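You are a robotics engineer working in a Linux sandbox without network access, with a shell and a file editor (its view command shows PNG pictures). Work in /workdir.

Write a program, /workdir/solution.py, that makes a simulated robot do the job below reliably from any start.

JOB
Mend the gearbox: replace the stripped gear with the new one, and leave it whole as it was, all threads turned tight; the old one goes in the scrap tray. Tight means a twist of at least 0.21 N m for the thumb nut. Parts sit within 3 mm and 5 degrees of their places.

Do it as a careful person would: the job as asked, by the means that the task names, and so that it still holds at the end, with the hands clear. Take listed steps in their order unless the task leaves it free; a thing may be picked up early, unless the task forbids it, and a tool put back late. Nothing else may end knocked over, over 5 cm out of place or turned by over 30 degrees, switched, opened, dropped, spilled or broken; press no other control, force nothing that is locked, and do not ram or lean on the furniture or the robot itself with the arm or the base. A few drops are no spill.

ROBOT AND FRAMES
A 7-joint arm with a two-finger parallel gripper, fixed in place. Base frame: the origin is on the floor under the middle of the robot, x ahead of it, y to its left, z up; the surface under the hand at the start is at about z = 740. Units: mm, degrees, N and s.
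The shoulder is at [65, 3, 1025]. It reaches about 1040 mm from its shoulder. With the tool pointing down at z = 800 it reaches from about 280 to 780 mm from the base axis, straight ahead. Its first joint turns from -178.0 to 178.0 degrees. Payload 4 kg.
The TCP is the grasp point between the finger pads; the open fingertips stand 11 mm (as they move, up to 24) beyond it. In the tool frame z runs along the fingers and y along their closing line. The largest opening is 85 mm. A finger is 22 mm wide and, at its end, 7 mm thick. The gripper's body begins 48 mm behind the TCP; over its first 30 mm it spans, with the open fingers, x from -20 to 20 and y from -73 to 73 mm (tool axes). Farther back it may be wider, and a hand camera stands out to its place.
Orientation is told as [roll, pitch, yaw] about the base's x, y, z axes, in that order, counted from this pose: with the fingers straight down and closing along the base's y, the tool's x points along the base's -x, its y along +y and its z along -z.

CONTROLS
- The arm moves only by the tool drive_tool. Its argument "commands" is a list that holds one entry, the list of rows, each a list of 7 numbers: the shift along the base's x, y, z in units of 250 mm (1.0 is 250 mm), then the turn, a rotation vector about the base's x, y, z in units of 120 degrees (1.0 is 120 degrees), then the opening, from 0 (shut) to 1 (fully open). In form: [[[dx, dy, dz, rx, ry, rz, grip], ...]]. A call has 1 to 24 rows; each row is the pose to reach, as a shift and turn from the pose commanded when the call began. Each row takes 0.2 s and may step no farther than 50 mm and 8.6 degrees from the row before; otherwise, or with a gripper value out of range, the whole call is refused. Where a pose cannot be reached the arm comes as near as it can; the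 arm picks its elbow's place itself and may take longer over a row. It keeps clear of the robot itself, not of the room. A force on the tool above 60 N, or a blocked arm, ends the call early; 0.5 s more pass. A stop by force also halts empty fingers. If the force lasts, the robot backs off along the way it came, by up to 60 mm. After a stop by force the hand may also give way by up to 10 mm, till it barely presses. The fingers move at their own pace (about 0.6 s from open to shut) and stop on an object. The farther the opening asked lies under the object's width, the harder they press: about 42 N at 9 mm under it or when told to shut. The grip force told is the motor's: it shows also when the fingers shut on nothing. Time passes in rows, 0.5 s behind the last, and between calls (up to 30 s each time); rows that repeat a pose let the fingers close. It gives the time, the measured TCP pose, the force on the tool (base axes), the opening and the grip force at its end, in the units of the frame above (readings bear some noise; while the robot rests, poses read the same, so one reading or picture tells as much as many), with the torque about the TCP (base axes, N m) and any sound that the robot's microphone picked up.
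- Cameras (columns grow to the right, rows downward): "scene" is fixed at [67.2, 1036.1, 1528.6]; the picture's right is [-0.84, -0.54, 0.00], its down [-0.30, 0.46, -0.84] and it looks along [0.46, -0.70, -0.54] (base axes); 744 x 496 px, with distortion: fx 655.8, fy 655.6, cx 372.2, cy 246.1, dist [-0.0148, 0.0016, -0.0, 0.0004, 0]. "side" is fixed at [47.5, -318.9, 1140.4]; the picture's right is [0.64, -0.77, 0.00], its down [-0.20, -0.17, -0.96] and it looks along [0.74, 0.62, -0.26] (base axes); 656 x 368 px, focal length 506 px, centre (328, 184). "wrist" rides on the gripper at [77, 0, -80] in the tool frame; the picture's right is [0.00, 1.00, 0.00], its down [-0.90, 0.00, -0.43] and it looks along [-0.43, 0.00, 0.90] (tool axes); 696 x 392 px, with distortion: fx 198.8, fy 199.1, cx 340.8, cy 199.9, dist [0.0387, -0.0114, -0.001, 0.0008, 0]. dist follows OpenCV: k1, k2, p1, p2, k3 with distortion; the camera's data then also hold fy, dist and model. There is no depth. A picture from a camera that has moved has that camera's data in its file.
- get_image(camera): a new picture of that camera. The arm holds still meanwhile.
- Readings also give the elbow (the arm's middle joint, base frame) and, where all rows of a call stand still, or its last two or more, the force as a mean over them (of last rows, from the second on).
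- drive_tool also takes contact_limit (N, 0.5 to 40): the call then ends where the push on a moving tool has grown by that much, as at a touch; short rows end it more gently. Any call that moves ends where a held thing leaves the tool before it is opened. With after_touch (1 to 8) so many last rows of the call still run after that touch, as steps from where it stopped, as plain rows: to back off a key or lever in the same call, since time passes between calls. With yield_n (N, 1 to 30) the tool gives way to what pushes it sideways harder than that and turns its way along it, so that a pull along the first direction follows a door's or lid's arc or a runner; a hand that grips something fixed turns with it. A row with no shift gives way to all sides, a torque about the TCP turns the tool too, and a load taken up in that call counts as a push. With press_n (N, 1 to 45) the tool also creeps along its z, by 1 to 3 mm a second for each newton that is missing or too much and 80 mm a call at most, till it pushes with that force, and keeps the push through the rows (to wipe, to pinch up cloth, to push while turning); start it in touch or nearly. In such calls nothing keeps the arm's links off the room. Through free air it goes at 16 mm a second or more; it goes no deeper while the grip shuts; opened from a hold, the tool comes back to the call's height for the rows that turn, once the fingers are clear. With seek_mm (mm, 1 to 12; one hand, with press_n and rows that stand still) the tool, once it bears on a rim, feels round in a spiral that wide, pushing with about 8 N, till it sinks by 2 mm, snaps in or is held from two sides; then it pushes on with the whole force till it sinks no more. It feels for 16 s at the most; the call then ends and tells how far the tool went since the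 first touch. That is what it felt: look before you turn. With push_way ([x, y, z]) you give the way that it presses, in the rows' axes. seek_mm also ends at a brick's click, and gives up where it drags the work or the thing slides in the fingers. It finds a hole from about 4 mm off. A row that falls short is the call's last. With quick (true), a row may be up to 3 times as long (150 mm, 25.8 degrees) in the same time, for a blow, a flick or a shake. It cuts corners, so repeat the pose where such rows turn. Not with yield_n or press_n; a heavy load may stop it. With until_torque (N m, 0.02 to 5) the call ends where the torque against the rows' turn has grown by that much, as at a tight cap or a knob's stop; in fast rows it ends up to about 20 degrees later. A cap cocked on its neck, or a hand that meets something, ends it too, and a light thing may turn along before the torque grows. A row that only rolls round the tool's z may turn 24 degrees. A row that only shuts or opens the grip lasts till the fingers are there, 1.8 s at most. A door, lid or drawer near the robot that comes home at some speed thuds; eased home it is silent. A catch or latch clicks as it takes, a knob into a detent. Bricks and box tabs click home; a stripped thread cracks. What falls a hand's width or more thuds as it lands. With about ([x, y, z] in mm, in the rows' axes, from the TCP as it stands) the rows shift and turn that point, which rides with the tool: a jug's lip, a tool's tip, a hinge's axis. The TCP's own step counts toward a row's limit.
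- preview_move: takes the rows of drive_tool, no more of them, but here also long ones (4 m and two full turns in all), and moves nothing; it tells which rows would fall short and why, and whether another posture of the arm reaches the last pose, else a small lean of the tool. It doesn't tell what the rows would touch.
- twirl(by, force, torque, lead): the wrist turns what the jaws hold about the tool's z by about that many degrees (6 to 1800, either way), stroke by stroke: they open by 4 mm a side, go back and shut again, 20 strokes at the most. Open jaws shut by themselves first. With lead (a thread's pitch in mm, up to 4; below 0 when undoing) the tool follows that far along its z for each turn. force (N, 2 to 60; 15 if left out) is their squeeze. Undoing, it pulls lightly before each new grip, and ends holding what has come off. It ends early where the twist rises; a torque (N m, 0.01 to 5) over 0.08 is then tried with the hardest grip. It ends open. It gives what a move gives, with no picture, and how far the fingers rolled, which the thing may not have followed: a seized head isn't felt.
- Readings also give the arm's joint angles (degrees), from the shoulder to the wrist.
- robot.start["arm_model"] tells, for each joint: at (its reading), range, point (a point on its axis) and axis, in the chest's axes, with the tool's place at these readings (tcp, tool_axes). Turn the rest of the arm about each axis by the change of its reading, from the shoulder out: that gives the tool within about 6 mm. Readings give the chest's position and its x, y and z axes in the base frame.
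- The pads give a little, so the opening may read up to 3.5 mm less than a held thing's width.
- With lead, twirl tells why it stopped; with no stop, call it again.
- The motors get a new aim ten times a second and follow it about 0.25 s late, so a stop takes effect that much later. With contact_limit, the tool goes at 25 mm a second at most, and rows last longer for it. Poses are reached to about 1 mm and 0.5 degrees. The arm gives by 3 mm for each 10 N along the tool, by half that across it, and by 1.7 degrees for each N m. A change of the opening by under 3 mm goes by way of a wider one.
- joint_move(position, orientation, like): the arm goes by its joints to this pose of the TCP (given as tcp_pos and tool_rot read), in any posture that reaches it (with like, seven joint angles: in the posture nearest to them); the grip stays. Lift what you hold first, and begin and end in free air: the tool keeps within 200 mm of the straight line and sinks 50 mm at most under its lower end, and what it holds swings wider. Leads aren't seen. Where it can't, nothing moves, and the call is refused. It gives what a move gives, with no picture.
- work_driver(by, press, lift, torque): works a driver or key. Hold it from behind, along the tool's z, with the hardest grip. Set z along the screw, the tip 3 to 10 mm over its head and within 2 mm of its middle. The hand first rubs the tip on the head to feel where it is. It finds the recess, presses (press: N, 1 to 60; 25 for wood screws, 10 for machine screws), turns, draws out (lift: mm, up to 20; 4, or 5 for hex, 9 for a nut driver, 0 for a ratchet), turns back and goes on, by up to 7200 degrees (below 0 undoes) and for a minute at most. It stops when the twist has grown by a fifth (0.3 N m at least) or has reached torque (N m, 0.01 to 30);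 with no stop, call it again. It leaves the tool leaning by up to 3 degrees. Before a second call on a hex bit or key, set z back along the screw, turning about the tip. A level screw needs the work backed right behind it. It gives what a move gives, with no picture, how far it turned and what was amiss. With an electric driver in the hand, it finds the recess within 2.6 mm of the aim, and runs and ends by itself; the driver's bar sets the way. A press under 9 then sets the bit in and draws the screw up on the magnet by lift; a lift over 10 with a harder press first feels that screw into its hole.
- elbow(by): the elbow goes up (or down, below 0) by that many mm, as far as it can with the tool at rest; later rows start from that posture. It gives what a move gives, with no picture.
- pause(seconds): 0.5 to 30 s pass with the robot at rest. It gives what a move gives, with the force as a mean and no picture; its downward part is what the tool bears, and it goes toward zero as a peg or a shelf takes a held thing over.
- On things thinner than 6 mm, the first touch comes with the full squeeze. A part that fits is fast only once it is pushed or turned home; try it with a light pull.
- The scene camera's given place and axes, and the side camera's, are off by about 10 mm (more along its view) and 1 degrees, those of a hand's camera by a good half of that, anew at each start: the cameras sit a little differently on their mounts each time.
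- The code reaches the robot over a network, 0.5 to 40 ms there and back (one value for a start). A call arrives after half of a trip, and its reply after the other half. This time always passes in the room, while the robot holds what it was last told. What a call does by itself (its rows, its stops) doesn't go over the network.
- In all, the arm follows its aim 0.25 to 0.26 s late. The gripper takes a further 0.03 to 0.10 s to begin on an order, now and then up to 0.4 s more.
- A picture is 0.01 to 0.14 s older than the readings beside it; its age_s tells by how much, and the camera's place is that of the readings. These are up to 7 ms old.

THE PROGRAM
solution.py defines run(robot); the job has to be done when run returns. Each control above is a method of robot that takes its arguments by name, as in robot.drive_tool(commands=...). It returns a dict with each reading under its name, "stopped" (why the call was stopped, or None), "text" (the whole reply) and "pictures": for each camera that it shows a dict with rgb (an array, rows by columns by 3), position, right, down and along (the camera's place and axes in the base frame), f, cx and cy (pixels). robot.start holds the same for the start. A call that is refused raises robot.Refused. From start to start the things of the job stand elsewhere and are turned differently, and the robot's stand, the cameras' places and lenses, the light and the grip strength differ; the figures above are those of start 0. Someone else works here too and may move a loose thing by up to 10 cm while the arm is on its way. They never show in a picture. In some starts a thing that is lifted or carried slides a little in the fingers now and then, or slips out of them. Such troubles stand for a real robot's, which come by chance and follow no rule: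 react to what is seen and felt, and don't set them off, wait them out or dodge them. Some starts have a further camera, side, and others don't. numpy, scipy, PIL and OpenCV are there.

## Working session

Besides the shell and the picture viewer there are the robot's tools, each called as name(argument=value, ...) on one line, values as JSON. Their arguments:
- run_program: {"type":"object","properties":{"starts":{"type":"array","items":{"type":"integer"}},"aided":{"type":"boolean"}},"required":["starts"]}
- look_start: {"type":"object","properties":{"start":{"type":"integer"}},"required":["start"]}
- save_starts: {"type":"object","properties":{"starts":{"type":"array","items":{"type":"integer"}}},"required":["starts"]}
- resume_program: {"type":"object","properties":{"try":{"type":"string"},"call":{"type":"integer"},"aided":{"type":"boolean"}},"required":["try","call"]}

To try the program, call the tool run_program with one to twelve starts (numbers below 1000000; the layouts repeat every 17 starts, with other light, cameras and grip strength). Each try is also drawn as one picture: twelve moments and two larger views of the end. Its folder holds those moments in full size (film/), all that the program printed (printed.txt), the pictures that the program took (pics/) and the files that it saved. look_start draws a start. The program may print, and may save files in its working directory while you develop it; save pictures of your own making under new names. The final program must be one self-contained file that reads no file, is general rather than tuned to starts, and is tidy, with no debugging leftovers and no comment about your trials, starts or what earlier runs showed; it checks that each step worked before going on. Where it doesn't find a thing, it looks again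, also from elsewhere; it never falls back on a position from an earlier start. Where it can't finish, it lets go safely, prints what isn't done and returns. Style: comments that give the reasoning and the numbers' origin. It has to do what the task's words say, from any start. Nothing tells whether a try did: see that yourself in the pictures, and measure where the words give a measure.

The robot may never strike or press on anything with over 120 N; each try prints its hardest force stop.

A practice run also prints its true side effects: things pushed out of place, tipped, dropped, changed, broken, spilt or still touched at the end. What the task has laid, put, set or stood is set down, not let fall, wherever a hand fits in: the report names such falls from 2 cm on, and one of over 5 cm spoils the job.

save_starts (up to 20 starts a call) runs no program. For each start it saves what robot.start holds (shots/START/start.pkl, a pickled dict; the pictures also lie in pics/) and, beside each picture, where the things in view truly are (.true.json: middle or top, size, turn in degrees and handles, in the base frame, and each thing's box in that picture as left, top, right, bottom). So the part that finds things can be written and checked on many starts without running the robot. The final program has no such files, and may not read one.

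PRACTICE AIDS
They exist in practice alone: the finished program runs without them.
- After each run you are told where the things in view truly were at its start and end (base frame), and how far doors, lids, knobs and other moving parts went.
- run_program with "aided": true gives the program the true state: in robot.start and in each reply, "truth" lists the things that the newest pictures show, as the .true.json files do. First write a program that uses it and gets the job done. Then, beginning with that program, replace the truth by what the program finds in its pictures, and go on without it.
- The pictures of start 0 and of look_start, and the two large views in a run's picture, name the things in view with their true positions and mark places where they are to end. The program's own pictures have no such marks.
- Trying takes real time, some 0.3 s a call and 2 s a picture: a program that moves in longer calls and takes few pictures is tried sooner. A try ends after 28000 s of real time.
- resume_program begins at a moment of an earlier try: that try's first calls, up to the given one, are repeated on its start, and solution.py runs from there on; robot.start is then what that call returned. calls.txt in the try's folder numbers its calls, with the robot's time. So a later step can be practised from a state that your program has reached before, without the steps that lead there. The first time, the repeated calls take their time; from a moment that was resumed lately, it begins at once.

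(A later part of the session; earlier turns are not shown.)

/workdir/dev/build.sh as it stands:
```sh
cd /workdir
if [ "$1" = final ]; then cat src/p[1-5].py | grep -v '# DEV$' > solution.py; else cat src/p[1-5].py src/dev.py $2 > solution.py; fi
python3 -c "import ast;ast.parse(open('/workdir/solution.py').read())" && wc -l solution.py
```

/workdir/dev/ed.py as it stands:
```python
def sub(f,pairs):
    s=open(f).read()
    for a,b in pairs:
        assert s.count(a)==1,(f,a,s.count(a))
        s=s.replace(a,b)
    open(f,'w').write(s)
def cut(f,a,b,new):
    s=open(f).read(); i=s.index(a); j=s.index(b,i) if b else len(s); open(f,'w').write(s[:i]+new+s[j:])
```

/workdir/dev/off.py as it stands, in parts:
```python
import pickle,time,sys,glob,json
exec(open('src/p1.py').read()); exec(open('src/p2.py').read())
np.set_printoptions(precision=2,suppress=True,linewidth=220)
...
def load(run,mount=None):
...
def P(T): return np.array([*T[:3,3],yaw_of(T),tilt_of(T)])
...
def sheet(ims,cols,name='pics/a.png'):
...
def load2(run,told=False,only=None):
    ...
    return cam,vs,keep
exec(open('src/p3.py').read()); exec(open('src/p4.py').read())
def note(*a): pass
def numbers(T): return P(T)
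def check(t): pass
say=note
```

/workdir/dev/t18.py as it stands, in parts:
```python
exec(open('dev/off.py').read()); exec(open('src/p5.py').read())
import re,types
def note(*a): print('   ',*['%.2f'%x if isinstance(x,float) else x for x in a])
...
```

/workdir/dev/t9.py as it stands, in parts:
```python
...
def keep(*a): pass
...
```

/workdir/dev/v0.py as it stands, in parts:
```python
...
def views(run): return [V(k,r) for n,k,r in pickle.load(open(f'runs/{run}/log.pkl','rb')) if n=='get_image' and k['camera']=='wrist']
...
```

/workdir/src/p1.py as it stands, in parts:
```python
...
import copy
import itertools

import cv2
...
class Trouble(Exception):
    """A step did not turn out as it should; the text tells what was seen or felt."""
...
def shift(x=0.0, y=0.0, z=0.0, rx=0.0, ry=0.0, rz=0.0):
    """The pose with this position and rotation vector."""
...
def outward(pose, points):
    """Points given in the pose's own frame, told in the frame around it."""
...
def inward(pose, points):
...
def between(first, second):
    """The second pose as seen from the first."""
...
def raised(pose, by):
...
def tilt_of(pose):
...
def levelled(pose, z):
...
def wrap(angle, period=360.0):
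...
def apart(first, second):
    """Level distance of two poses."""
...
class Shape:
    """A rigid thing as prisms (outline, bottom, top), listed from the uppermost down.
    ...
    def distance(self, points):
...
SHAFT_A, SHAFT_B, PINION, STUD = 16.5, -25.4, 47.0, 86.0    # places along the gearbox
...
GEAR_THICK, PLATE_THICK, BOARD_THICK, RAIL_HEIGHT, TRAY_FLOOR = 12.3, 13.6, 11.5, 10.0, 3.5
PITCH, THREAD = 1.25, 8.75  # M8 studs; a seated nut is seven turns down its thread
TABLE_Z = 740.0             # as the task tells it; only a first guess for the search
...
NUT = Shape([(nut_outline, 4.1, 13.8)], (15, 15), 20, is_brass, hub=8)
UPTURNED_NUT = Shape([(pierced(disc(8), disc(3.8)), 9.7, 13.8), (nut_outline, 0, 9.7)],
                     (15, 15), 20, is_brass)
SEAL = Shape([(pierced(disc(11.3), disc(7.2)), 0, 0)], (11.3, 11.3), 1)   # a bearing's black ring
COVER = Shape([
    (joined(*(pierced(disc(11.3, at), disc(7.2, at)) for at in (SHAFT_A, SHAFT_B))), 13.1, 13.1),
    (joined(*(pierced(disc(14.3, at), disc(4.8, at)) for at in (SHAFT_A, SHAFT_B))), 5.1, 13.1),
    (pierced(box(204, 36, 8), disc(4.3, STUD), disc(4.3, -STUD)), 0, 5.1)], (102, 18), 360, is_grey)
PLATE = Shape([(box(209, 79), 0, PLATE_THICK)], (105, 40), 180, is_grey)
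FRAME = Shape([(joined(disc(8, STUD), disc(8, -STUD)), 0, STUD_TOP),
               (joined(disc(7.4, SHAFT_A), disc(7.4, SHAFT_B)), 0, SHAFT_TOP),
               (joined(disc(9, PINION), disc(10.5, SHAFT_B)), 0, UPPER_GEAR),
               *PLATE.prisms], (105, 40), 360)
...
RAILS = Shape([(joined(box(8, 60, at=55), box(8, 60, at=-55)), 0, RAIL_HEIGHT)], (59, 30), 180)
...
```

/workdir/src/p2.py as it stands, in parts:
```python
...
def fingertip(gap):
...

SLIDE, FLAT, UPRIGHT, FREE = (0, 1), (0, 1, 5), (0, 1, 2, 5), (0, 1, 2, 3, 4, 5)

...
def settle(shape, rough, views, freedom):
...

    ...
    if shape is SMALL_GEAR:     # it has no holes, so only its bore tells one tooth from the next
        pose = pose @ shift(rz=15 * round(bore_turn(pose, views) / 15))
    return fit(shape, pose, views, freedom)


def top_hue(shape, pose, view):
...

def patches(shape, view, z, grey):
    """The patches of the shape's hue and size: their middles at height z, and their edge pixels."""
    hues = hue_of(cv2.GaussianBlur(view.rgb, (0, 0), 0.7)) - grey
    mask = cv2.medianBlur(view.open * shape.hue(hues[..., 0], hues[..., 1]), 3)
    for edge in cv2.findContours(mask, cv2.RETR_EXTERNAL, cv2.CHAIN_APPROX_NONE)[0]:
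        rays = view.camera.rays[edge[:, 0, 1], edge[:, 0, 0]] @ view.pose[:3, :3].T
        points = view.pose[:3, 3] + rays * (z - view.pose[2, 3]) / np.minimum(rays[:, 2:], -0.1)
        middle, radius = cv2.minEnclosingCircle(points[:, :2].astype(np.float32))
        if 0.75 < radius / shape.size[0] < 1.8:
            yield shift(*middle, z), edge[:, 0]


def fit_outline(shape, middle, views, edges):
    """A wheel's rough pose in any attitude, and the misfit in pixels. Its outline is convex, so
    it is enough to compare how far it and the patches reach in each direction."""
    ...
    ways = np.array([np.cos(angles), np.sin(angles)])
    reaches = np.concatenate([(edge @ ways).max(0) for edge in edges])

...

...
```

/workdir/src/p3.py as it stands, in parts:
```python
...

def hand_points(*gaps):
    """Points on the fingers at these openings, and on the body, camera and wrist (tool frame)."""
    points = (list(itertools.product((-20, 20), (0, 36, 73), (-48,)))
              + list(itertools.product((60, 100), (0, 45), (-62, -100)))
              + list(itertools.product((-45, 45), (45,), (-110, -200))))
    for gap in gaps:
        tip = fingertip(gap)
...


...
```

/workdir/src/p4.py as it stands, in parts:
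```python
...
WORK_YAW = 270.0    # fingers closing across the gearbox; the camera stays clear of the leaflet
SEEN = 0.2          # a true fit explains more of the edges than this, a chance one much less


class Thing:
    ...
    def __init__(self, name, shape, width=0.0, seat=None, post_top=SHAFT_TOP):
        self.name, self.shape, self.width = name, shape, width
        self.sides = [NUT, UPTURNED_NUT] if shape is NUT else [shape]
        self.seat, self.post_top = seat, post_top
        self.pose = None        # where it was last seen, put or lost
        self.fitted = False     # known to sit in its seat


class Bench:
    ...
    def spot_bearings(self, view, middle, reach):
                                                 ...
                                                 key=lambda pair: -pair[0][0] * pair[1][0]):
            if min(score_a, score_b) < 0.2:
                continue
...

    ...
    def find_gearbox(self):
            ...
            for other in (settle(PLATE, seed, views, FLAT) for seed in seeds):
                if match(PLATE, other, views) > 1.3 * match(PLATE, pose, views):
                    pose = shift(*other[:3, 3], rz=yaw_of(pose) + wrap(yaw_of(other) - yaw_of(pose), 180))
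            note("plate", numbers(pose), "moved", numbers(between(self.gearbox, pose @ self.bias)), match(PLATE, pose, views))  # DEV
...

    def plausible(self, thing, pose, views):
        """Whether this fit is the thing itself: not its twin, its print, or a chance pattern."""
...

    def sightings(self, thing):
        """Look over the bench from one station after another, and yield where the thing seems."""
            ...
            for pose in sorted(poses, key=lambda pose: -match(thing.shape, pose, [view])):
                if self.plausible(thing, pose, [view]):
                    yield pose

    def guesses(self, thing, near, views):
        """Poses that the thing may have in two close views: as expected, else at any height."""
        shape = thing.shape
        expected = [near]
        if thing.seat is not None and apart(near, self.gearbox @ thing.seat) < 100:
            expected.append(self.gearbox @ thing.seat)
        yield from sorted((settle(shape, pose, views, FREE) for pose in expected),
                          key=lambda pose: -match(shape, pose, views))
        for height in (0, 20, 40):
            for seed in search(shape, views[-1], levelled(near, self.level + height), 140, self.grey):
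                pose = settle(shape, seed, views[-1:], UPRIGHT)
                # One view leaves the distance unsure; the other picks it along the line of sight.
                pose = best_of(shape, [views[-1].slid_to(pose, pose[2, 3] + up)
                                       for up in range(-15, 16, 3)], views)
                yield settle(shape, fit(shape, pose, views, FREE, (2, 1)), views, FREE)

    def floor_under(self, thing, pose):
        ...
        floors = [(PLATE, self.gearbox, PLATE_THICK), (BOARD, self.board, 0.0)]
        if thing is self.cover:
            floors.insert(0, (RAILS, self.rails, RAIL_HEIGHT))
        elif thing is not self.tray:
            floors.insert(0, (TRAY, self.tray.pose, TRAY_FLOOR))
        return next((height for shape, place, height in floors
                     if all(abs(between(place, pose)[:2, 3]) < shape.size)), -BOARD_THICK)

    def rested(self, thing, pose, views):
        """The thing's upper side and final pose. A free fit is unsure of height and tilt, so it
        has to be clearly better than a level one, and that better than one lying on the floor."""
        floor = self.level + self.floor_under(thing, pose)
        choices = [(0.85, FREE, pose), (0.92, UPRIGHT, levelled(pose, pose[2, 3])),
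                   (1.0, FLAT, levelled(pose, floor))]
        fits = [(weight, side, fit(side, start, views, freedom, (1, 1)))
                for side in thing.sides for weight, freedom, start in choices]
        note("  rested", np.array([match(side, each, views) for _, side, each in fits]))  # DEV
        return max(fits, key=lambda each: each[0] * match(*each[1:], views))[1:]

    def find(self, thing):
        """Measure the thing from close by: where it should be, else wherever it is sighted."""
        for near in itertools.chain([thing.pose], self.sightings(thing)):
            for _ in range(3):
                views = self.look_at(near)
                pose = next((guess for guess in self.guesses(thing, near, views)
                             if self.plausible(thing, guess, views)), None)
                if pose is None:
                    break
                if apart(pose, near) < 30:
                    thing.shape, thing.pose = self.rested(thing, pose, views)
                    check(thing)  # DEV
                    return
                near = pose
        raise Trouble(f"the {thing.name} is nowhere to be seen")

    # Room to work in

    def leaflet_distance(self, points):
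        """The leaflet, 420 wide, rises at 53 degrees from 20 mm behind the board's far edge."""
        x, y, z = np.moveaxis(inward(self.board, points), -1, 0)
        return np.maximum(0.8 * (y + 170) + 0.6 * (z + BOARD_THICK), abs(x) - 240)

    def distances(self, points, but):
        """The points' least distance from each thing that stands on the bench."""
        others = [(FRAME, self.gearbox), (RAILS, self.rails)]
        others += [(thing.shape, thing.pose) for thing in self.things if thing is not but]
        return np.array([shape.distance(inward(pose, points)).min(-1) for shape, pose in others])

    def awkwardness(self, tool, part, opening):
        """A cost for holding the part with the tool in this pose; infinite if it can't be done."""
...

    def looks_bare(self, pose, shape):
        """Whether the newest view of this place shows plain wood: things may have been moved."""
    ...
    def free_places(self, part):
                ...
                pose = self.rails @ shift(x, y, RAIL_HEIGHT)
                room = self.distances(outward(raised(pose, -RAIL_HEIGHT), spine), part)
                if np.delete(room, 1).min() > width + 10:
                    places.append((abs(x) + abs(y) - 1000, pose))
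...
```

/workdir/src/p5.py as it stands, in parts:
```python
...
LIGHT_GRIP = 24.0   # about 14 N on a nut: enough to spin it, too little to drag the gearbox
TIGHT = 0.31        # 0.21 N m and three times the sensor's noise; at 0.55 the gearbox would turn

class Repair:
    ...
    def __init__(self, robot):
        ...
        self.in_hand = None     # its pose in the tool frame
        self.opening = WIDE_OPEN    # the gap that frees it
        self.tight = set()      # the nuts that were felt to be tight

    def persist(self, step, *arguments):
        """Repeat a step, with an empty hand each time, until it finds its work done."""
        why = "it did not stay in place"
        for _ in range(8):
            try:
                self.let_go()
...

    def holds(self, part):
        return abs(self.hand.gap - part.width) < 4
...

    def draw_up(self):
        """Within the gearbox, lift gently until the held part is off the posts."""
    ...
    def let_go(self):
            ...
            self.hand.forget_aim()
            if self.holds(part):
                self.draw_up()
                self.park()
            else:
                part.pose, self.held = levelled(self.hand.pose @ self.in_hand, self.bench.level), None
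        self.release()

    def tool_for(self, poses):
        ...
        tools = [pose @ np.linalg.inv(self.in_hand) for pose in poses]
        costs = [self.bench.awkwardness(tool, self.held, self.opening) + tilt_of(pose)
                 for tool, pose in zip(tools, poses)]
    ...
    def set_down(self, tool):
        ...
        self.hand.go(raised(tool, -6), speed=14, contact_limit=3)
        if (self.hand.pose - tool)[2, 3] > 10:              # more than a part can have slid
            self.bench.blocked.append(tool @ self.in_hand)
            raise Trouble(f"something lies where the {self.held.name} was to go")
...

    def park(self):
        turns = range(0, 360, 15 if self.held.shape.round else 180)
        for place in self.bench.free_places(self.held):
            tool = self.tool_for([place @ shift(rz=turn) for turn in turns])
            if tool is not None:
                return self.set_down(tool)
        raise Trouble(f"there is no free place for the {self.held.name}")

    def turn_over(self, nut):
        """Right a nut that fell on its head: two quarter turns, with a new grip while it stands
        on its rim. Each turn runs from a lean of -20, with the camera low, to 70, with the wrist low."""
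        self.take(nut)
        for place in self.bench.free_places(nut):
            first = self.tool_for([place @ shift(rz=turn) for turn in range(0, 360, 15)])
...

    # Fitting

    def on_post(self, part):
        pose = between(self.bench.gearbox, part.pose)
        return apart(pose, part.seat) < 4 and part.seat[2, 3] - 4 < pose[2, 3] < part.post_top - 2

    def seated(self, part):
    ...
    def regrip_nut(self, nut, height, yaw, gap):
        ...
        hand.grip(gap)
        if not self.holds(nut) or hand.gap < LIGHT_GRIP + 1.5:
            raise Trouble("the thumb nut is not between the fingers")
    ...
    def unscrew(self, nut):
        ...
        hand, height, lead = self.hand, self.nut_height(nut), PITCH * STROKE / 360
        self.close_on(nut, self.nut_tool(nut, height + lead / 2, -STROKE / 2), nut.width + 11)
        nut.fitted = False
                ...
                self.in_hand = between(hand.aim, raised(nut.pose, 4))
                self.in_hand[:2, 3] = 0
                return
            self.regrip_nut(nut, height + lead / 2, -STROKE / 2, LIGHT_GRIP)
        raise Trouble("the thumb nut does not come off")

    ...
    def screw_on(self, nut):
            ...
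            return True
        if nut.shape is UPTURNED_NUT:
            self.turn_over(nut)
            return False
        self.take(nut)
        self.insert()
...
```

```bash
cd /workdir; python3 - <<'E'
exec(open('dev/ed.py').read())
# ---- seeing
cut('src/p2.py','def patches(','def fit_outline','''def patches(shape, view, z, grey):
    """The patches of the shape's hue and size: their middles at height z, and their pixels."""
    hues = hue_of(cv2.GaussianBlur(view.rgb, (0, 0), 0.7)) - grey
    mask = cv2.medianBlur(view.open * shape.hue(hues[..., 0], hues[..., 1]), 3)
    count, labels = cv2.connectedComponents(mask)
    for label in range(1, count):
        rays = view.camera.rays[labels == label] @ view.pose[:3, :3].T
        points = view.pose[:3, 3] + rays * (z - view.pose[2, 3]) / np.minimum(rays[:, 2:], -0.1)
        middle, radius = cv2.minEnclosingCircle(points[:, :2].astype(np.float32))
        if 0.75 < radius / shape.size[0] < 1.8 and len(points) > 100:
            yield shift(*middle, z), np.argwhere(labels == label)[:, ::-1]


''')
sub('src/p2.py',[
('def fit_outline(shape, middle, views, edges):','def fit_outline(shape, middle, views, pixels):'),
('np.concatenate([(edge @ ways).max(0) for edge in edges])','np.concatenate([(patch @ ways).max(0) for patch in pixels])'),
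('''        pose = pose @ shift(rz=15 * round(bore_turn(pose, views) / 15))
''','''        pose = pose @ shift(rz=15 * round(bore_turn(pose, views) / 15))
    if shape is COVER:          # its bearings look the same end for end, but lie off its middle
        pose = best_of(shape, [pose, fit(shape, pose @ shift(SHAFT_A + SHAFT_B, rz=180), views, freedom)], views)
'''),
])
# ---- moving
sub('src/p3.py',[
('''    points = (list(itertools.product((-20, 20), (0, 36, 73), (-48,)))
              + list(itertools.product((60, 100), (0, 45), (-62, -100)))
              + list(itertools.product((-45, 45), (45,), (-110, -200))))
''','''    points = (list(itertools.product((-20, 20), (0, 36, 73), (-48,)))
              + list(itertools.product((60, 80, 100), (0, 22, 45), (-62, -100)))
              + list(itertools.product((-45, 45), (0, 45), (-80, -120, -160, -200))))
''')])
# ---- bench
sub('src/p4.py',[
('''SEEN = 0.2          # a true fit explains more of the edges than this, a chance one much less
''','''SEEN = 0.2          # a true fit explains more of the edges than this, even when partly hidden
SURE = 0.33         # and a chance one never as much as this
'''),
('''        self.sides = [NUT, UPTURNED_NUT] if shape is NUT else [shape]
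''',''),
('''                if match(PLATE, other, views) > 1.3 * match(PLATE, pose, views):
''','''                if (match(PLATE, other, views) > 1.3 * match(PLATE, pose, views)
                        and self.has_hue(PLATE, other, views[0])):
'''),
])
cut('src/p4.py','    def plausible(','    def sightings','''    def has_hue(self, shape, pose, view):
        return shape.hue(*(top_hue(shape, pose, view) - self.grey))

    def may_be_at(self, thing, pose, view):
        """Whether what shows there can be the thing itself, and is not its twin or its print."""
        return self.leaflet_distance(pose[:3, 3]) > 0 and not any(
            apart(other.pose, view.slid_to(pose, other.pose[2, 3])) < 14
            for other in self.things if other is not thing and other.name == thing.name)

    def plausible(self, thing, pose, views):
        """Whether this fit is more than a chance pattern. Straight edges are common, so the
        cover has to show its seals as well."""
        note("  candidate", thing.name, numbers(pose), np.array([match(thing.shape, pose, [view]) for view in views]), top_hue(thing.shape, pose, views[-1]) - self.grey)  # DEV
        seals = [pose @ shift(at, 0, COVER.height) for at in (SHAFT_A, SHAFT_B) if thing is self.cover]
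        if seals: note("  seals", np.array([match(SEAL, seal, views) for seal in seals]))  # DEV
        return (self.may_be_at(thing, pose, views[-1]) and self.has_hue(thing.shape, pose, views[-1])
                and match(thing.shape, pose, views) > SEEN
                and all(match(thing.shape, pose, [view]) > SEEN / 2 for view in views)
                and all(match(SEAL, seal, views) > SEEN for seal in seals))

''')
sub('src/p4.py',[
('''                if self.plausible(thing, pose, [view]):
                    yield pose
''','''                if self.plausible(thing, pose, [view]):
                    yield pose
            if thing.fell:
                yield from (pose for pose, _ in self.wheel_patches(thing, view, middle, 250))

    def wheel_patches(self, thing, view, near, reach):
        """The patches of colour near a place that may be this wheel, however it lies."""
        if thing is self.new:       # it has the hue of these
            view = view.without([self.cover])
            view.hide(outward(self.gearbox, FRAME.corners))
            view.hide(outward(self.rails, RAILS.corners))
        return [(pose, pixels) for pose, pixels in patches(thing.shape, view, self.level + 12, self.grey)
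                if thing.shape.round and apart(pose, near) < reach and self.may_be_at(thing, pose, view)]
'''),
('''        expected = [near]
''','''        expected = [near if near[2, 2] > 0.7 else levelled(near, self.level)]
'''),
])
cut('src/p4.py','    def rested(','    # Room to work in','''    def rested(self, thing, pose, views):
        """The thing's final pose. A free fit is unsure of height and tilt, so it has to be clearly
        better than a level one, and that better than one lying on the floor."""
        floor = self.level + self.floor_under(thing, pose)
        choices = [(0.85, FREE, pose), (0.92, UPRIGHT, levelled(pose, pose[2, 3])),
                   (1.0, FLAT, levelled(pose, floor))]
        fits = [(weight, side, fit(side, start, views, freedom, (1, 1)))
                for side in ([NUT, UPTURNED_NUT] if thing in self.nuts else [thing.shape])
                for weight, freedom, start in choices]
        note("  rested", np.array([match(side, each, views) for _, side, each in fits]))  # DEV
        _, side, pose = max(fits, key=lambda each: each[0] * match(*each[1:], views))
        return pose @ shift(z=NUT.height, rx=180) if side is UPTURNED_NUT else pose

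    def measure(self, thing, near, views):
        """The thing's pose in two close views of a place, or None."""
        found = []
        for pose in self.guesses(thing, near, views):
            if self.plausible(thing, pose, views):
                if match(thing.shape, pose, views) > SURE:
                    return self.rested(thing, pose, views)
                found.append(pose)
        # A wheel on its rim or leaning steeply shows too little of its face for those fits.
        for (first, a), (second, b) in itertools.product(
                *(self.wheel_patches(thing, view, near, 140) for view in views)):
            if apart(first, second) < 35:
                pose, misfit = fit_outline(thing.shape, second, views, (a, b))
                note("  outline", numbers(pose), pose[:3, 2], float(misfit))  # DEV
                if misfit < 1 and tilt_of(pose) > 42:
                    return pose
        return self.rested(thing, best_of(thing.shape, found, views), views) if found else None

    def find(self, thing):
        """Measure the thing from close by: where it should be, else wherever it is sighted."""
        places = [thing.pose] + ([thing.taken_from, self.gearbox @ thing.seat] if thing.fell else [])
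        for near in itertools.chain(places, self.sightings(thing)):
            for _ in range(3):
                pose = self.measure(thing, near, self.look_at(near))
                if pose is None:
                    break
                if apart(pose, near) < 30:
                    if pose[2, 2] < 0 and thing not in self.nuts:       # a gear's sides are alike
                        pose = pose @ shift(z=thing.shape.height, rx=180)
                    thing.pose = pose
                    check(thing)  # DEV
                    return
                near = pose
        raise Trouble(f"the {thing.name} is nowhere to be seen")

''')
sub('src/p4.py',[
('''        self.fitted = False     # known to sit in its seat
''','''        self.taken_from = None  # where it was last picked up
        self.fitted = False     # known to sit in its seat
        self.fell = False       # it has left the fingers unasked, so it may lie any way up
'''),
])
cut('src/p4.py','    def awkwardness(','    def looks_bare','''    def awkwardness(self, tool, part, gaps):
        """A cost for holding the part with the tool in this pose; infinite if it can't be done."""
        spare = self.hand.spare_reach(raised(tool, self.level + TRAVEL - tool[2, 3]))
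        yaw = tool_numbers(tool)[3]
        # Leaning far toward or away from the robot runs the wrist into its limits.
        steep = abs(tool[:2, 2] @ tool[:2, 3]) > 0.5 * np.linalg.norm(tool[:2, 3])
        if spare < 0 or steep or not 35 < yaw - bearing(tool) < 325:
            return np.inf
        points = outward(tool, hand_points(*gaps))
        if tilt_of(tool) > 35:      # a hand that lies so low needs bare board beneath it
            points = np.concatenate([points] + [points * (1, 1, 0) + (0, 0, self.level + z) for z in (3, 12)])
        room = np.append(self.distances(points, part),
                         [BOARD.distance(inward(self.board, points)).min(),
                          points[:, 2].min() - self.level + BOARD_THICK,
                          self.leaflet_distance(points).min() - 8])
        if room.min() < 0.5:
            return np.inf
        return ((np.maximum(6 - room, 0) ** 2).sum() + 0.3 * tilt_of(tool) + 0.3 * max(10 - spare, 0)
                + 0.02 * abs(yaw - WORK_YAW))

''')
sub('src/p4.py',[
('''                room = self.distances(outward(raised(pose, -RAIL_HEIGHT), spine), part)
''','''                room = self.distances(outward(pose, spine), part)
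''')])
# ---- repair
sub('src/p5.py',[
('''TIGHT = 0.31 ''','''LEANS = (-28, 62)   # how far the hand can lean over the board: camera down, and wrist down
TIGHT = 0.31 '''),
('''        self.opening = WIDE_OPEN    # the gap that frees it
''','''        self.width = self.opening = WIDE_OPEN   # the gaps that hold it and that free it
        self.missed = []        # the grasps that have failed in this step
'''),
('''        why = "it did not stay in place"
        for _ in range(8):
''','''        why, self.missed = "it did not stay in place", []
        for _ in range(14):
'''),
])
cut('src/p5.py','    def holds(','    def draw_up','''    def holds(self):
        return abs(self.hand.gap - self.width) < 4

    def wheel_grasps(self, part):
        """Ways to hold a gear or nut by its rim, each as (tool pose, width, cost).

        Leaning about the closing line keeps the pads flat on the rim and adds reach.
        """
        for yaw, lean, height in itertools.product(range(0, 360, 10), range(-28, 29, 4), (2.5, 6.0)):
            # With the fingers square to a gear's hex, they will stand square to the gearbox.
            cost = abs(wrap(yaw, 60)) / 6 * (part not in self.bench.nuts) + 0.2 * abs(lean) + 8 * height
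            yield part.pose @ shift(z=height, rz=yaw) @ tips_down(lean, part.width), part.width, cost

    def cover_grasps(self, cover):
        """Across its edges; else, where it lies askew or hemmed in, across its two bearings."""
        for yaw, lean in itertools.product((0, 180), range(-40, 41, 4)):
            for x, height in itertools.product((11, -10, 25, -30, 45, -50), (-3.5, 1.0)):
                # Held 11 mm off its middle, the fingers pass the large gear beneath it.
                if abs(lean) < (30 if height < 0 else 5) and tilt_of(cover.pose) < ASKEW:
                    yield (cover.pose @ shift(x, 0, height, rz=yaw) @ tips_down(lean, cover.width),
                           cover.width, abs(x - 11) + 0.6 * abs(lean) + 8 * height)
            yield (cover.pose @ shift((SHAFT_A + SHAFT_B) / 2, 0, 6.5, rz=90 + yaw)
                   @ tips_down(lean, BEARING_SPAN), BEARING_SPAN, 40 + 3 * abs(lean))

    def tumbled_grasps(self, part):
        """Across a fallen wheel's level diameter, leaning so that it can be turned toward upright."""
        for yaw, lean in itertools.product(range(0, 360, 10), range(-180, 180, 4)):
            middle = part.pose @ shift(z=np.mean(part.shape.prisms[0][1:]), rz=yaw) @ shift(ry=-lean) @ DOWN
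            if abs(middle[2, 1]) < 0.09 and middle[2, 2] < -0.8:
                for aside, beyond in itertools.product((-5, 0, 5), (-1, 1.5, 5)):
                    tool = middle @ shift(aside, 0, beyond - fingertip(part.width))
                    left = self.attitude(part, between(tool, part.pose), part.width)
                    yield tool, part.width, 100 * (1 - left[2, 2]) + abs(aside) - 4 * beyond

    def attitude(self, part, in_hand, width):
        """The most upright pose in which the hand can bring the part, so held, down on a floor.
        Let go at a tilt of up to 50 degrees, a wheel settles flat; at 90 it stands on its rim."""
        for tilt in sorted([*range(-50, 51, 10), -96, -90, 90, 96, 180], key=abs):
            pose = shift(0, 0, 0, *tilt * in_hand[1, :3])
            tool = pose @ np.linalg.inv(in_hand)
            if LEANS[0] - 3 < np.degrees(np.arctan2(tool[2, 0], -tool[2, 2])) < LEANS[1] + 1:
                break
        return raised(pose, -min(outward(pose, part.shape.hull)[:, 2].min(),
                                 outward(tool, hand_points(width))[:, 2].min() - 1))

    def close_on(self, part, tool, width, opening):
        """Come down round the part, feeling the last of the way, and shut the fingers."""
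        hand, self.width, self.opening = self.hand, width, opening
        self.missed.append(tool)
        over = raised(tool, 24) @ shift(y=-24 * tool[2, 1])     # in the plane of the pads
        self.bench.travel(raised(over, max(0, self.bench.level + TRAVEL - over[2, 3])), gap=opening)
        hand.go(over)
        if hand.go(tool, speed=20, contact_limit=5):
            if np.linalg.norm((hand.pose - tool)[:3, 3]) > 3:
                raise Trouble(f"the fingers met something on their way to the {part.name}")
            hand.go(raised(hand.aim, 1 + fingertip(width) - fingertip(opening)))
        hand.grip(0)
        if not self.holds():
            raise Trouble(f"the fingers shut to {hand.gap:.0f} mm, which is not the {part.name}")
        self.missed.pop()
        # The fingers draw the part to their middle, and square the cover's edges to their pads.
        self.in_hand = between(hand.pose, part.pose)
        if part is self.bench.cover and width == part.width:
            self.in_hand = shift(rz=-np.degrees(self.in_hand[1, 0] * np.sign(self.in_hand[0, 0]))) @ self.in_hand
        self.in_hand[1, 3] = between(tool, part.pose)[1, 3]

    def best_grasp(self, part):
        """The tool pose, width and opening with the most room, unlike those that have failed."""
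        grasps = (self.cover_grasps if part is self.bench.cover else
                  self.wheel_grasps if part.pose[2, 2] > 0.9 else self.tumbled_grasps)
        choices = []
        for tool, width, cost in grasps(part):
            cost += 50 * sum(apart(tool, other) < 15 and abs(tool[:3, 1] @ other[:3, 1]) > 0.9
                             for other in self.missed)
            choices += [(cost + extra + self.bench.awkwardness(tool, part, (width, width + play)),
                         tool, width, width + play) for play, extra in ((14, 0), (7, 6))]
        cost, *grasp = min(choices, key=lambda choice: choice[0], default=[np.inf])
        if cost == np.inf:
            raise Trouble(f"there is no room to grip the {part.name}")
        note("grasp", part.name, float(cost), tool_numbers(grasp[0]), grasp[1:])  # DEV
        return grasp

    def take(self, part):
        """Grip the part where it was just found, and draw it up off whatever it is on."""
        self.tight.discard(part)
        part.taken_from = part.pose
        if part in self.bench.nuts and self.on_post(part):
            self.unscrew(part)
        else:
            self.close_on(part, *self.best_grasp(part))
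        self.held, part.fitted = part, False
        self.draw_up()
        if part.pose[2, 2] < np.cos(np.radians(ASKEW)) or self.width != part.width:
            # So held, it reaches lower than a level part, and its place in the hand is unsure.
            self.hand.go(raised(self.hand.aim, self.bench.level + TRAVEL + 30 - self.hand.aim[2, 3]), speed=80)
            raise Trouble(f"the {part.name} has to be laid flat first")

''')
sub('src/p5.py',[
('''            if self.holds(part):
                self.draw_up()
                self.park()
            else:
                part.pose, self.held = levelled(self.hand.pose @ self.in_hand, self.bench.level), None
''','''            if self.holds():
                self.draw_up()
                self.park()
            else:
                part.pose = levelled(self.hand.pose @ self.in_hand, self.bench.level)
                part.fell, self.held = True, None
'''),
('self.bench.awkwardness(tool, self.held, self.opening) + tilt_of(pose)','self.bench.awkwardness(tool, self.held, (self.width, self.opening)) + tilt_of(pose)'),
('''        if (self.hand.pose - tool)[2, 3] > 10:              # more than a part can have slid
''','''        if not self.holds():
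            raise Trouble(f"the {self.held.name} has left the fingers")
        if (self.hand.pose - tool)[2, 3] > 10:              # more than a part can have slid
'''),
('if not self.holds(nut) or','if not self.holds() or'),
('-STROKE / 2), nut.width + 11)','-STROKE / 2), nut.width, nut.width + 11)'),
('''                self.in_hand[:2, 3] = 0
                return
''','''                self.in_hand[:2, 3] = 0
                hand.grip(0)
                return
'''),
('''        if nut.shape is UPTURNED_NUT:
            self.turn_over(nut)
            return False
''',''),
('''        return apart(pose, part.seat) < 4 and part.seat[2, 3] - 4 < pose[2, 3] < part.post_top - 2
''','''        return (apart(pose, part.seat) < 4 and pose[2, 2] > 0.9
                and part.seat[2, 3] - 4 < pose[2, 3] < part.post_top - 2)
'''),
('''TIGHT = 0.31 ''','''ASKEW = 8.0         # a part tilted by more is laid flat before it is fitted
TIGHT = 0.31 '''),
])
cut('src/p5.py','    def park(','    # Fitting','''    def park(self):
        part = self.held
        attitude = self.attitude(part, self.in_hand, self.width)
        for place in self.bench.free_places(part):
            lying = attitude if place[2, 3] < self.bench.level + 1 else np.eye(4)
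            tool = self.tool_for([place @ shift(rz=turn) @ lying
                                  for turn in range(0, 360, 15 if part.shape.round else 180)])
            if tool is not None:
                note("park", numbers(tool @ self.in_hand), tool_numbers(tool))  # DEV
                return self.set_down(tool)
        raise Trouble(f"there is no free place for the {part.name}")

''')
sub('src/p3.py',[('''def hand_points(''','''def tips_down(lean, gap):
    """The tool leaning about its closing line, with the pads' lowest corners at height 0."""
    slant = np.sin(np.radians(lean))
    return shift(-3 * slant, 0, 11 * abs(slant), ry=lean) @ shift(z=fingertip(gap)) @ DOWN


@functools.lru_cache
def hand_points(''')])
sub('src/p1.py',[('import itertools\n','import functools\nimport itertools\n'),
('''PITCH, THREAD''','''BEARING_SPAN = 70.5         # over both of the cover's bearings
PITCH, THREAD''')])
E
sh dev/build.sh dev
```

```text
1541 solution.py
```

```bash
cd /workdir; python3 - <<'E'
exec(open('dev/ed.py').read())
sub('src/p2.py',[('''    count, labels = cv2.connectedComponents(mask)
    for label in range(1, count):
''','''    labels = cv2.connectedComponents(mask)[1]
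    for label in 1 + np.flatnonzero(np.bincount(labels.ravel())[1:] > 100):
'''),(' < 1.8 and len(points) > 100:',' < 1.8:')])
sub('src/p4.py',[('''        if thing is self.new:       # it has the hue of these
''','''        if not thing.shape.round:
            return []
        if thing is self.new:       # it has the hue of these
'''),('if thing.shape.round and apart(pose, near) < reach','if apart(pose, near) < reach'),
('''                if match(thing.shape, pose, views) > SURE:
''','''                as_expected = np.linalg.norm((pose - near)[:3, 3]) < 4 and tilt_of(pose) < 12
                if as_expected or match(thing.shape, pose, views) > SURE:
''')])
E
cat > src/x3.py <<'E'

# practice only: drop drill
_rng = np.random.default_rng()
_drive = Hand.drive
ST = dict(at=None)
def drive(self, rows, **limits):
    if ST['at'] is not None:
        k = int(ST['at'] * len(rows)); ST['at'] = None
        rows = np.array(list(rows) + [rows[-1]] * 4, float)[:min(24, k + 4)]; rows[k:, 6] = self.gap + 8
        _drive(self, rows); _drive(self, [[0] * 7]); return False
    return _drive(self, rows, **limits)
Hand.drive = drive
def drop(R, part):
    R.locate(part); R.take(part)
    if part is R.bench.old and R.on_post(part): R.park(); return False
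    tool = R.tool_for([raised(R.bench.gearbox @ part.seat @ shift(rz=t), 90 - part.seat[2, 3]) for t in range(0, 360, part.shape.symmetry)])
    if tool is None: R.park(); return False
    R.hand.go(raised(R.hand.aim, R.bench.level + TRAVEL - R.hand.aim[2, 3]))
    ST['at'] = _rng.uniform(0.15, 0.85)
    R.hand.go(raised(tool, R.bench.level + TRAVEL - tool[2, 3]), speed=110)
    say('DROPPED', part.name); return True
def fetch(R, part):
    R.locate(part); R.take(part); R.park(); return True
def steps(self):
    b = self.bench
    yield 'survey', b.survey
    for part, n in ((b.nuts[0], 3), (b.nuts[1], 2), (b.cover, 4), (b.small, 3), (b.large, 2)):
        yield 'take off ' + part.name, self.take_off, part
        for i in range(n): yield 'drop ' + part.name, drop, self, part
        yield 'fetch', fetch, self, part
    yield 'scrap', self.scrap, b.old
    for i in range(2): yield 'drop new', drop, self, b.new
    yield 'fetch', fetch, self, b.new
Repair.steps = steps
E
sh dev/build.sh dev src/x3.py; cat dev/t18.py | head -30
```

```text
1578 solution.py
exec(open('dev/off.py').read()); exec(open('src/p5.py').read())
import re,types
def note(*a): print('   ',*['%.2f'%x if isinstance(x,float) else x for x in a])
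for s in map(int,sys.argv[1:]):
    cam,vs,keep=load2(f'008_start{s}')
    R=Repair.__new__(Repair); B=R.bench=Bench(None); B.gearbox=keep['gearbox']; B.level=B.gearbox[2,3]; seen=set()
    for l in open(f'runs/008_start{s}/notes.txt'):
        m=re.match(r'(\d+) \d+ FOUND (.*?) \[(.*?)\] ERR (.*)',l)
        if not m or int(m[1]) in seen: continue
        p=np.array(m[3].split(),float); n=int(m[1]); seen.add(n)
        if p[2]<810: continue
        R.held=[t for t in B.things if t.name==m[2]][0]; B.look=lambda: vs[n]; R.in_hand=between(vs[n].tool,shift(*p[:3],rz=p[3])); print(s,n,m[2],m[4]); R.check_hold()
```

```bash
cd /workdir; cat > dev/fake.py <<'E'
exec(open('dev/off.py').read()); exec(open('src/p5.py').read())
import re,types
VERB=True
def note(*a):
    if VERB: print('   ',*['%.2f'%x if isinstance(x,float) else x for x in a])
def state(run,n):
    """A Repair with the bench as the notes had it at call n."""
    rb=types.SimpleNamespace(start=pickle.load(open('shots/0/start.pkl','rb')))
    R=Repair(rb); B=R.bench; log,keep=pickle.load(open(f'runs/{run}/views.pkl','rb')); B.gearbox=keep['gearbox']; B.level=B.gearbox[2,3]
    for p in B.things[:-2]: p.fitted=True
    B.move_gearbox(B.gearbox); first=None
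    for l in open(f'runs/{run}/notes.txt'):
        if not l[0].isdigit(): continue
        k=int(l.split()[0])
        if k>=n: break
        a=[np.array(x.split(),float) for x in re.findall(r'\[(.*?)\]',l)] if re.match(r'\d+ \d+ (board|FOUND|plate)',l) else None
        if a is None: continue
        if ' plate ' in l and not first: first=k
        if ' board ' in l: B.board=shift(*a[0][:3],rz=a[0][3]); B.rails=B.board@shift(*a[1][:3],rz=a[1][3])
        m=re.match(r'\d+ \d+ FOUND (.*?) \[',l)
        if m and a[0][2]<810:
            p=shift(*a[0][:3],rz=a[0][3]); t=min([t for t in B.things if t.name==m[1]],key=lambda t:0 if t.pose is None else apart(t.pose,p)); t.pose=p; t.fitted=False
    cam,vs,_=load2(run,only=[first]); v=vs[first]
    strips = np.concatenate([grid_of(90, 2, 2.0, PLATE_THICK) + (0, y, 0) for y in (-34, 34)]); rgb, seen = v.sample(outward(B.gearbox, strips)); B.grey=np.median(hue_of(rgb[seen]),0)
    return R,B
def views_at(run,n): return list(load2(run,only=[n-2,n])[1].values())
E
cat > dev/t23.py <<'E'
exec(open('dev/fake.py').read())
def plan(R,t):
    for i in range(4):
        t0=time.time(); tool,R.width,R.opening=R.best_grasp(t); R.in_hand=between(tool,t.pose); R.held=t
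        def sd(tool): t.pose=tool@R.in_hand
        R.set_down=sd; R.park(); print('  up now %.2f'%t.pose[2,2],'%.1fs'%(time.time()-t0))
        if t.pose[2,2]>0.6: break
        if abs(t.pose[2,2])<0.3: t.pose=t.pose@shift(0,0,9)@shift(0,0,0,*(R.in_hand[1,:3]*0))@shift(0,0,-9)
for run,n,name in (('010_start42',181,'nut'),('010_start34',454,'nut'),('010_start37',643,'nut'),('010_start36',213,'cover'),('010_start31',543,'cover'),('010_start31',421,'cover'),('010_start39',402,'cover'),('010_start39',200,'cover'),('010_start39',462,'cover')):
    R,B=state(run,n); views=views_at(run,n); near=levelled(views[-1].tool,B.level)
    t=min([t for t in B.things if name in t.name],key=lambda t:apart(t.pose,near)); t0=time.time(); print(run,n,name)
    VERB=name=='cover'; t.pose=B.measure(t,near,views); VERB=True
    print('  ->',P(t.pose),t.pose[:3,2],outward(t.pose,(0,0,6.6)),[(o['centre'],o['yaw'],o['tilt']) for o in views[-1].truth if name in o['name']],'%.1fs'%(time.time()-t0))
    try: plan(R,t)
    except Trouble as e: print('  TROUBLE',e)
E
python3 dev/t23.py
```

```text
010_start42 181 nut
  -> [642.52  61.45 763.77 179.87  82.73] [-0.99 -0.08  0.13] [636.    60.95 764.6 ] [([635.0, 61.0, 765.0], -83.0, 90), ([595.0, -132.0, 758.0], -101.0, 0)] 1.6s
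    grasp thumb nut 18.28 [625.23  58.56 785.31 182.96   5.83 -22.39] [28.5, 42.5]
    park [610.65  78.31 755.95 -90.11  30.  ] [610.66  84.94 782.93 269.89 -30.     0.06]
  up now 0.87 0.6s
010_start34 454 nut
  -> [581.79 106.14 768.89  18.23  50.71] [ 0.37  0.68 -0.63] [584.23 110.63 764.71] [([560.0, 301.0, 758.0], -111.0, 0), ([584.0, 111.0, 767.0], -40.0, 127)] 1.7s
    grasp thumb nut 133.99 [579.97 104.15 785.99 243.94  19.23 -12.23] [28.5, 42.5]
    park [559.12 120.84 766.34 -89.95  90.  ] [550.84 130.68 777.94 130.05 -47.46 -39.89]
  up now 0.00 0.8s
    grasp thumb nut -3.20 [564.46 114.49 785.03 130.05  -1.53  -1.29] [28.5, 42.5]
    park [559.12 120.84 757.15 -89.95  30.  ] [551.37 130.05 773.68 130.05 -47.46 -39.89]
  up now 0.87 0.8s
010_start37 643 nut
  -> [578.17  14.02 765.68   0.     0.  ] [ 0. -0. -1.] [578.17  14.02 759.08] [([578.0, 14.0, 758.0], -3.0, 180), ([639.0, -176.0, 808.0], -119.0, 0)] 0.4s
    grasp thumb nut 128.69 [585.35  14.07 780.89 180.4   -0.19  28.  ] [28.5, 42.5]
    park [ 559.14    0.86  766.54 -134.96   90.  ] [550.42 -11.61 773.72 235.04  50.81 -35.53]
  up now 0.00 8.2s
    grasp thumb nut -5.30 [563.89   7.66 785.23 235.04   1.64  -1.15] [28.5, 42.5]
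    park [ 559.14    0.86  757.19 -134.96   30.  ] [552.24  -9.01 773.72 235.04  50.81 -35.53]
  up now 0.87 0.8s
010_start36 213 cover
      candidate cover [644.31 -98.47 794.09 -89.69  20.11] [0.14 0.18] [0.   0.01]
      seals [0.06 0.05]
      candidate cover [ 607.51 -133.31  750.44  -31.89   10.52] [0.11 0.08] [ 0.04 -0.06]
      seals [0.02 0.25]
      candidate cover [ 651.3  -119.31  754.25    2.62    6.53] [0.1  0.11] [ 0.06 -0.09]
      seals [0.05 0.08]
      candidate cover [ 654.5  -143.44  750.46 -130.78   26.1 ] [0.05 0.09] [ 0.01 -0.02]
      seals [0.04 0.05]
      candidate cover [ 645.24 -137.66  757.31  -60.63    4.63] [0.06 0.11] [-0.01  0.02]
      seals [0.04 0.03]
      candidate cover [ 634.66 -105.49  771.61  157.84    2.  ] [0.06 0.07] [ 0.08 -0.09]
      seals [0.03 0.06]
      candidate cover [ 535.44 -163.03  770.31  177.13   12.73] [0.05 0.11] [ 0.14 -0.25]
      seals [0.02 0.03]
      candidate cover [ 649.46 -126.74  776.26   53.91   26.81] [0.08 0.07] [ 0.05 -0.07]
      seals [0.05 0.01]
      candidate cover [ 548.27 -138.79  801.42   -4.47    3.13] [0.03 0.11] [ 0.02 -0.06]
      seals [0.2  0.04]
      candidate cover [554.79 -14.67 812.14   7.93  10.72] [0.  0.1] [ 0.02 -0.06]
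      seals [0.1  0.05]
      candidate cover [ 631.73 -129.02  798.53 -123.64   22.88] [0.07 0.09] [ 0.05 -0.1 ]
      seals [0.03 0.11]Traceback (most recent call last):
  File "/workdir/dev/t23.py", line 13, in <module>
    print('  ->',P(t.pose),t.pose[:3,2],outward(t.pose,(0,0,6.6)),[(o['centre'],o['yaw'],o['tilt']) for o in views[-1].truth if name in o['name']],'%.1fs'%(time.time()-t0))
                 ~^^^^^^^^
  File "<string>", line 18, in P
TypeError: 'NoneType' object is not subscriptable
```

```bash
cd /workdir; python3 - <<'E'
exec(open('dev/ed.py').read())
cut('src/p5.py','    def attitude(','    def close_on','''    def attitude(self, part, in_hand, width):
        """The best pose in which the hand can bring the part, so held, down on a floor, and a cost.
        Let go at a tilt of up to 40 degrees, a wheel settles flat; near 90 it stands on its rim."""
        choices = []
        for tilt in (*range(-40, 41, 10), -96, -90, 90, 96, 180):
            pose = shift(0, 0, 0, *tilt * in_hand[1, :3])
            tool = pose @ np.linalg.inv(in_hand)
            lean = np.degrees(np.arctan2(tool[2, 0], -tool[2, 2]))
            too_far = max(0, LEANS[0] - lean, lean - LEANS[1])
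            choices.append((abs(tilt) + 2 * max(0, lean - 34) + 50 * too_far, pose, tool))
        cost, pose, tool = min(choices, key=lambda choice: choice[0])
        lowest = min(outward(pose, part.shape.hull)[:, 2].min(), outward(tool, hand_points(width))[:, 2].min() - 1)
        return raised(pose, -lowest), cost

''')
sub('src/p5.py',[('''                    left = self.attitude(part, between(tool, part.pose), part.width)
                    yield tool, part.width, 100 * (1 - left[2, 2]) + abs(aside) - 4 * beyond
''','''                    _, cost = self.attitude(part, between(tool, part.pose), part.width)
                    yield tool, part.width, cost + abs(aside) - 4 * beyond
'''),('attitude = self.attitude(part, self.in_hand','attitude, _ = self.attitude(part, self.in_hand'),
('LEANS = (-28, 62)','LEANS = (-31, 63)')])
sub('src/p2.py',[('''def patches(''','''def ranged(shape, pose, views, heights):
    """One view leaves the distance unsure; the other picks it along the last one's line of sight."""
    return best_of(shape, [views[-1].slid_to(pose, z) for z in heights], views)


def cover_guesses(views, middle):
    """The cover's poses wherever two black seals lie at its bearings' distance, at any slant."""
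    seals = []
    for pair, height in itertools.product((views, views[::-1]), (20, 50)):
        for seed in search(SEAL, pair[-1], raised(middle, height), 150):
            seal = ranged(SEAL, fit(SEAL, seed, pair[-1:], SLIDE), pair, middle[2, 3] + np.arange(0, 85, 3))
            seal = fit(SEAL, seal, views, (0, 1, 2, 3, 4))
            if match(SEAL, seal, views) > SEEN and all(apart(seal, other) > 10 for other in seals):
                seals.append(seal)
    for a, b in itertools.combinations(seals, 2):
        x, y, z = along = (a - b)[:3, 3]
        if abs(np.linalg.norm(along) - (SHAFT_A - SHAFT_B)) < 5:
            line = (shift(*a[:3, 3], rz=np.degrees(np.arctan2(y, x)))
                    @ shift(ry=-np.degrees(np.arctan2(z, np.hypot(x, y)))))
            starts = [line @ shift(rx=roll) @ shift(-SHAFT_A, 0, -COVER.height) @ ends
                      for roll in range(-45, 46, 15) for ends in (np.eye(4), END_FOR_END)]
            yield best_of(COVER, [fit(COVER, start, views, FREE, (2, 1, 1)) for start in starts], views)


def patches('''),
('pose @ shift(SHAFT_A + SHAFT_B, rz=180)','pose @ END_FOR_END'),
('''    if shape is COVER:          # its bearings look the same end for end, but lie off its middle
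''','''    if shape is COVER:
'''),
('''SLIDE, FLAT, UPRIGHT, FREE =''','''SEEN = 0.2          # a true fit explains more of the edges than this, even when partly hidden
SURE = 0.33         # and a chance one never as much as this
SLIDE, FLAT, UPRIGHT, FREE ='''),
])
sub('src/p1.py',[('''PLATE = Shape(''','''END_FOR_END = shift(SHAFT_A + SHAFT_B, rz=180)      # leaves the cover's bearings looking the same
PLATE = Shape(''')])
sub('src/p4.py',[('''SEEN = 0.2          # a true fit explains more of the edges than this, even when partly hidden
SURE = 0.33         # and a chance one never as much as this
''',''),
('''        for height in (0, 20, 40):
''','''        if thing is self.cover:
            yield from cover_guesses(views, levelled(near, self.level))
            return
        for height in (0, 20, 40):
'''),
('''                # One view leaves the distance unsure; the other picks it along the line of sight.
                pose = best_of(shape, [views[-1].slid_to(pose, pose[2, 3] + up)
                                       for up in range(-15, 16, 3)], views)
''','''                pose = ranged(shape, pose, views, pose[2, 3] + np.arange(-15, 16, 3))
'''),
('if min(score_a, score_b) < 0.2:','if min(score_a, score_b) < SEEN:')])
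E
python3 dev/t23.py
```

```text
010_start42 181 nut
  -> [642.52  61.45 763.77 179.87  82.73] [-0.99 -0.08  0.13] [636.    60.95 764.6 ] [([635.0, 61.0, 765.0], -83.0, 90), ([595.0, -132.0, 758.0], -101.0, 0)] 1.7s
    grasp thumb nut 34.88 [625.23  58.56 785.31 182.96   5.83 -22.39] [28.5, 42.5]
    park [610.65  78.31 755.95 -90.11  30.  ] [610.66  84.94 782.93 269.89 -30.     0.06]
  up now 0.87 0.6s
010_start34 454 nut
  -> [581.79 106.14 768.89  18.23  50.71] [ 0.37  0.68 -0.63] [584.23 110.63 764.71] [([560.0, 301.0, 758.0], -111.0, 0), ([584.0, 111.0, 767.0], -40.0, 127)] 1.7s
    grasp thumb nut 153.64 [582.12 108.6  787.47 243.68   8.45  -6.96] [28.5, 42.5]
    park [544.12 120.82 767.7  -74.95  84.  ] [537.35 125.56 784.54 145.05 -25.21 -36.06]
  up now -0.10 0.9s
    grasp thumb nut 27.09 [559.54 110.05 782.63 145.05  18.33  26.23] [28.5, 42.5]
    park [559.12 120.84 755.84  45.05  30.  ] [558.6  114.88 779.1  265.05  33.87  -2.93]
  up now 0.87 0.9s
010_start37 643 nut
  -> [578.17  14.02 765.68   0.     0.  ] [ 0. -0. -1.] [578.17  14.02 759.08] [([578.0, 14.0, 758.0], -3.0, 180), ([639.0, -176.0, 808.0], -119.0, 0)] 0.5s
    grasp thumb nut 162.23 [570.1   20.69 779.66 320.4  -22.95 -27.74] [28.5, 42.5]
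    park [ 559.14    0.86  767.74 -104.96   84.  ] [551.79  11.34 779.62 125.04 -39.3  -27.56]
  up now -0.10 8.5s
    grasp thumb nut 60.74 [565.74  -8.56 785.33 125.04   6.55   4.59] [28.5, 42.5]
    park [ 559.14    0.86  758.06 -104.96   40.  ] [554.46   7.53 777.43 125.04 -39.3  -27.56]
  up now 0.77 0.9s
010_start36 213 cover
      candidate cover [644.31 -98.47 794.09 -89.69  20.11] [0.14 0.18] [0.   0.01]
      seals [0.06 0.05]
      candidate cover [ 607.51 -133.31  750.44  -31.89   10.52] [0.11 0.08] [ 0.04 -0.06]
      seals [0.02 0.25]Traceback (most recent call last):
  File "/workdir/dev/t23.py", line 13, in <module>
    print('  ->',P(t.pose),t.pose[:3,2],outward(t.pose,(0,0,6.6)),[(o['centre'],o['yaw'],o['tilt']) for o in views[-1].truth if name in o['name']],'%.1fs'%(time.time()-t0))
                 ~^^^^^^^^
  File "<string>", line 18, in P
TypeError: 'NoneType' object is not subscriptable
```

```bash
cd /workdir; python3 - <<'E'
exec(open('dev/ed.py').read())
sub('src/p5.py',[('(*range(-40, 41, 10), -96, -90, 90, 96, 180)','(*range(-40, 41, 10), -90, 90, 180)'),('near 90 it stands','at 90 it stands'),('middle[2, 2] < -0.8:','middle[2, 2] < -0.86:')])
E
cat > dev/t24.py <<'E'
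exec(open('dev/fake.py').read())
run,n='010_start36',213
R,B=state(run,n); views=views_at(run,n); middle=levelled(views[-1].tool,B.level)
for pair, height in itertools.product((views, views[::-1]), (20, 50)):
    for seed in search(SEAL, pair[-1], raised(middle, height), 150):
        s1 = ranged(SEAL, fit(SEAL, seed, pair[-1:], SLIDE), pair, middle[2, 3] + np.arange(0, 85, 3))
        seal = fit(SEAL, s1, views, (0, 1, 2, 3, 4)); print(P(seed),P(s1),P(seal),match(SEAL,seal,views))
sheet([v.rgb.astype(np.uint8) for v in views],2)
E
python3 dev/t24.py
```

```text
[648.1  -77.7  771.83   0.     0.  ] [628.47 -67.35 826.83   0.     0.  ] [628.05 -66.91 828.73   0.06   4.98] 0.08426309656351805
[ 649.3  -128.1   771.83    0.      0.  ] [ 651.46 -135.73  757.83    0.      0.  ] [ 651.46 -138.14  754.47    0.33   12.07] 0.06859091855585575
[ 556.9  -167.7   771.83    0.      0.  ] [ 555.99 -175.26  760.83    0.      0.  ] [ 556.39 -175.47  760.64    0.03    4.18] 0.14561770111322403
[ 562.9  -148.5   801.83    0.      0.  ] [ 564.46 -142.52  808.83    0.      0.  ] [ 564.95 -140.48  813.32    0.01   13.1 ] 0.2266697809100151
[566.5  -11.7  801.83   0.     0.  ] [566.46 -10.63 802.83   0.     0.  ] [565.89  -9.76 799.14   0.04   3.59] 0.12330659478902817
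[ 638.5  -113.7   801.83    0.      0.  ] [ 655.67 -138.18  751.83    0.      0.  ] [ 657.15 -139.2   748.42   -0.36   15.2 ] 0.13111615553498268
[649.3  -68.1  771.83   0.     0.  ] [646.09 -71.92 787.83   0.     0.  ] [645.01 -72.07 786.41   1.89  24.21] 0.09849085286259651
[ 649.3  -117.3   771.83    0.      0.  ] [ 657.13 -120.83  754.83    0.      0.  ] [ 655.31 -119.6   759.41   -1.33   24.83] 0.15906184166669846
[ 585.7  -117.3   771.83    0.      0.  ] [ 585.37 -116.82  775.83    0.      0.  ] [ 585.55 -116.89  773.64    0.65   17.18] 0.2699534446001053
[ 561.7  -164.1   801.83    0.      0.  ] [ 561.11 -164.6   802.83    0.      0.  ] [ 562.37 -161.95  805.64   -2.54   22.57] 0.1889431681483984
[ 638.5  -114.9   801.83    0.      0.  ] [ 635.44 -114.71  808.83    0.      0.  ] [ 635.52 -114.42  808.7    -0.01    4.15] 0.10367555916309357
[ 588.1  -117.3   801.83    0.      0.  ] [ 587.79 -117.11  802.83    0.      0.  ] [ 588.23 -116.89  806.47   -0.35    9.66] 0.1210358552634716
```

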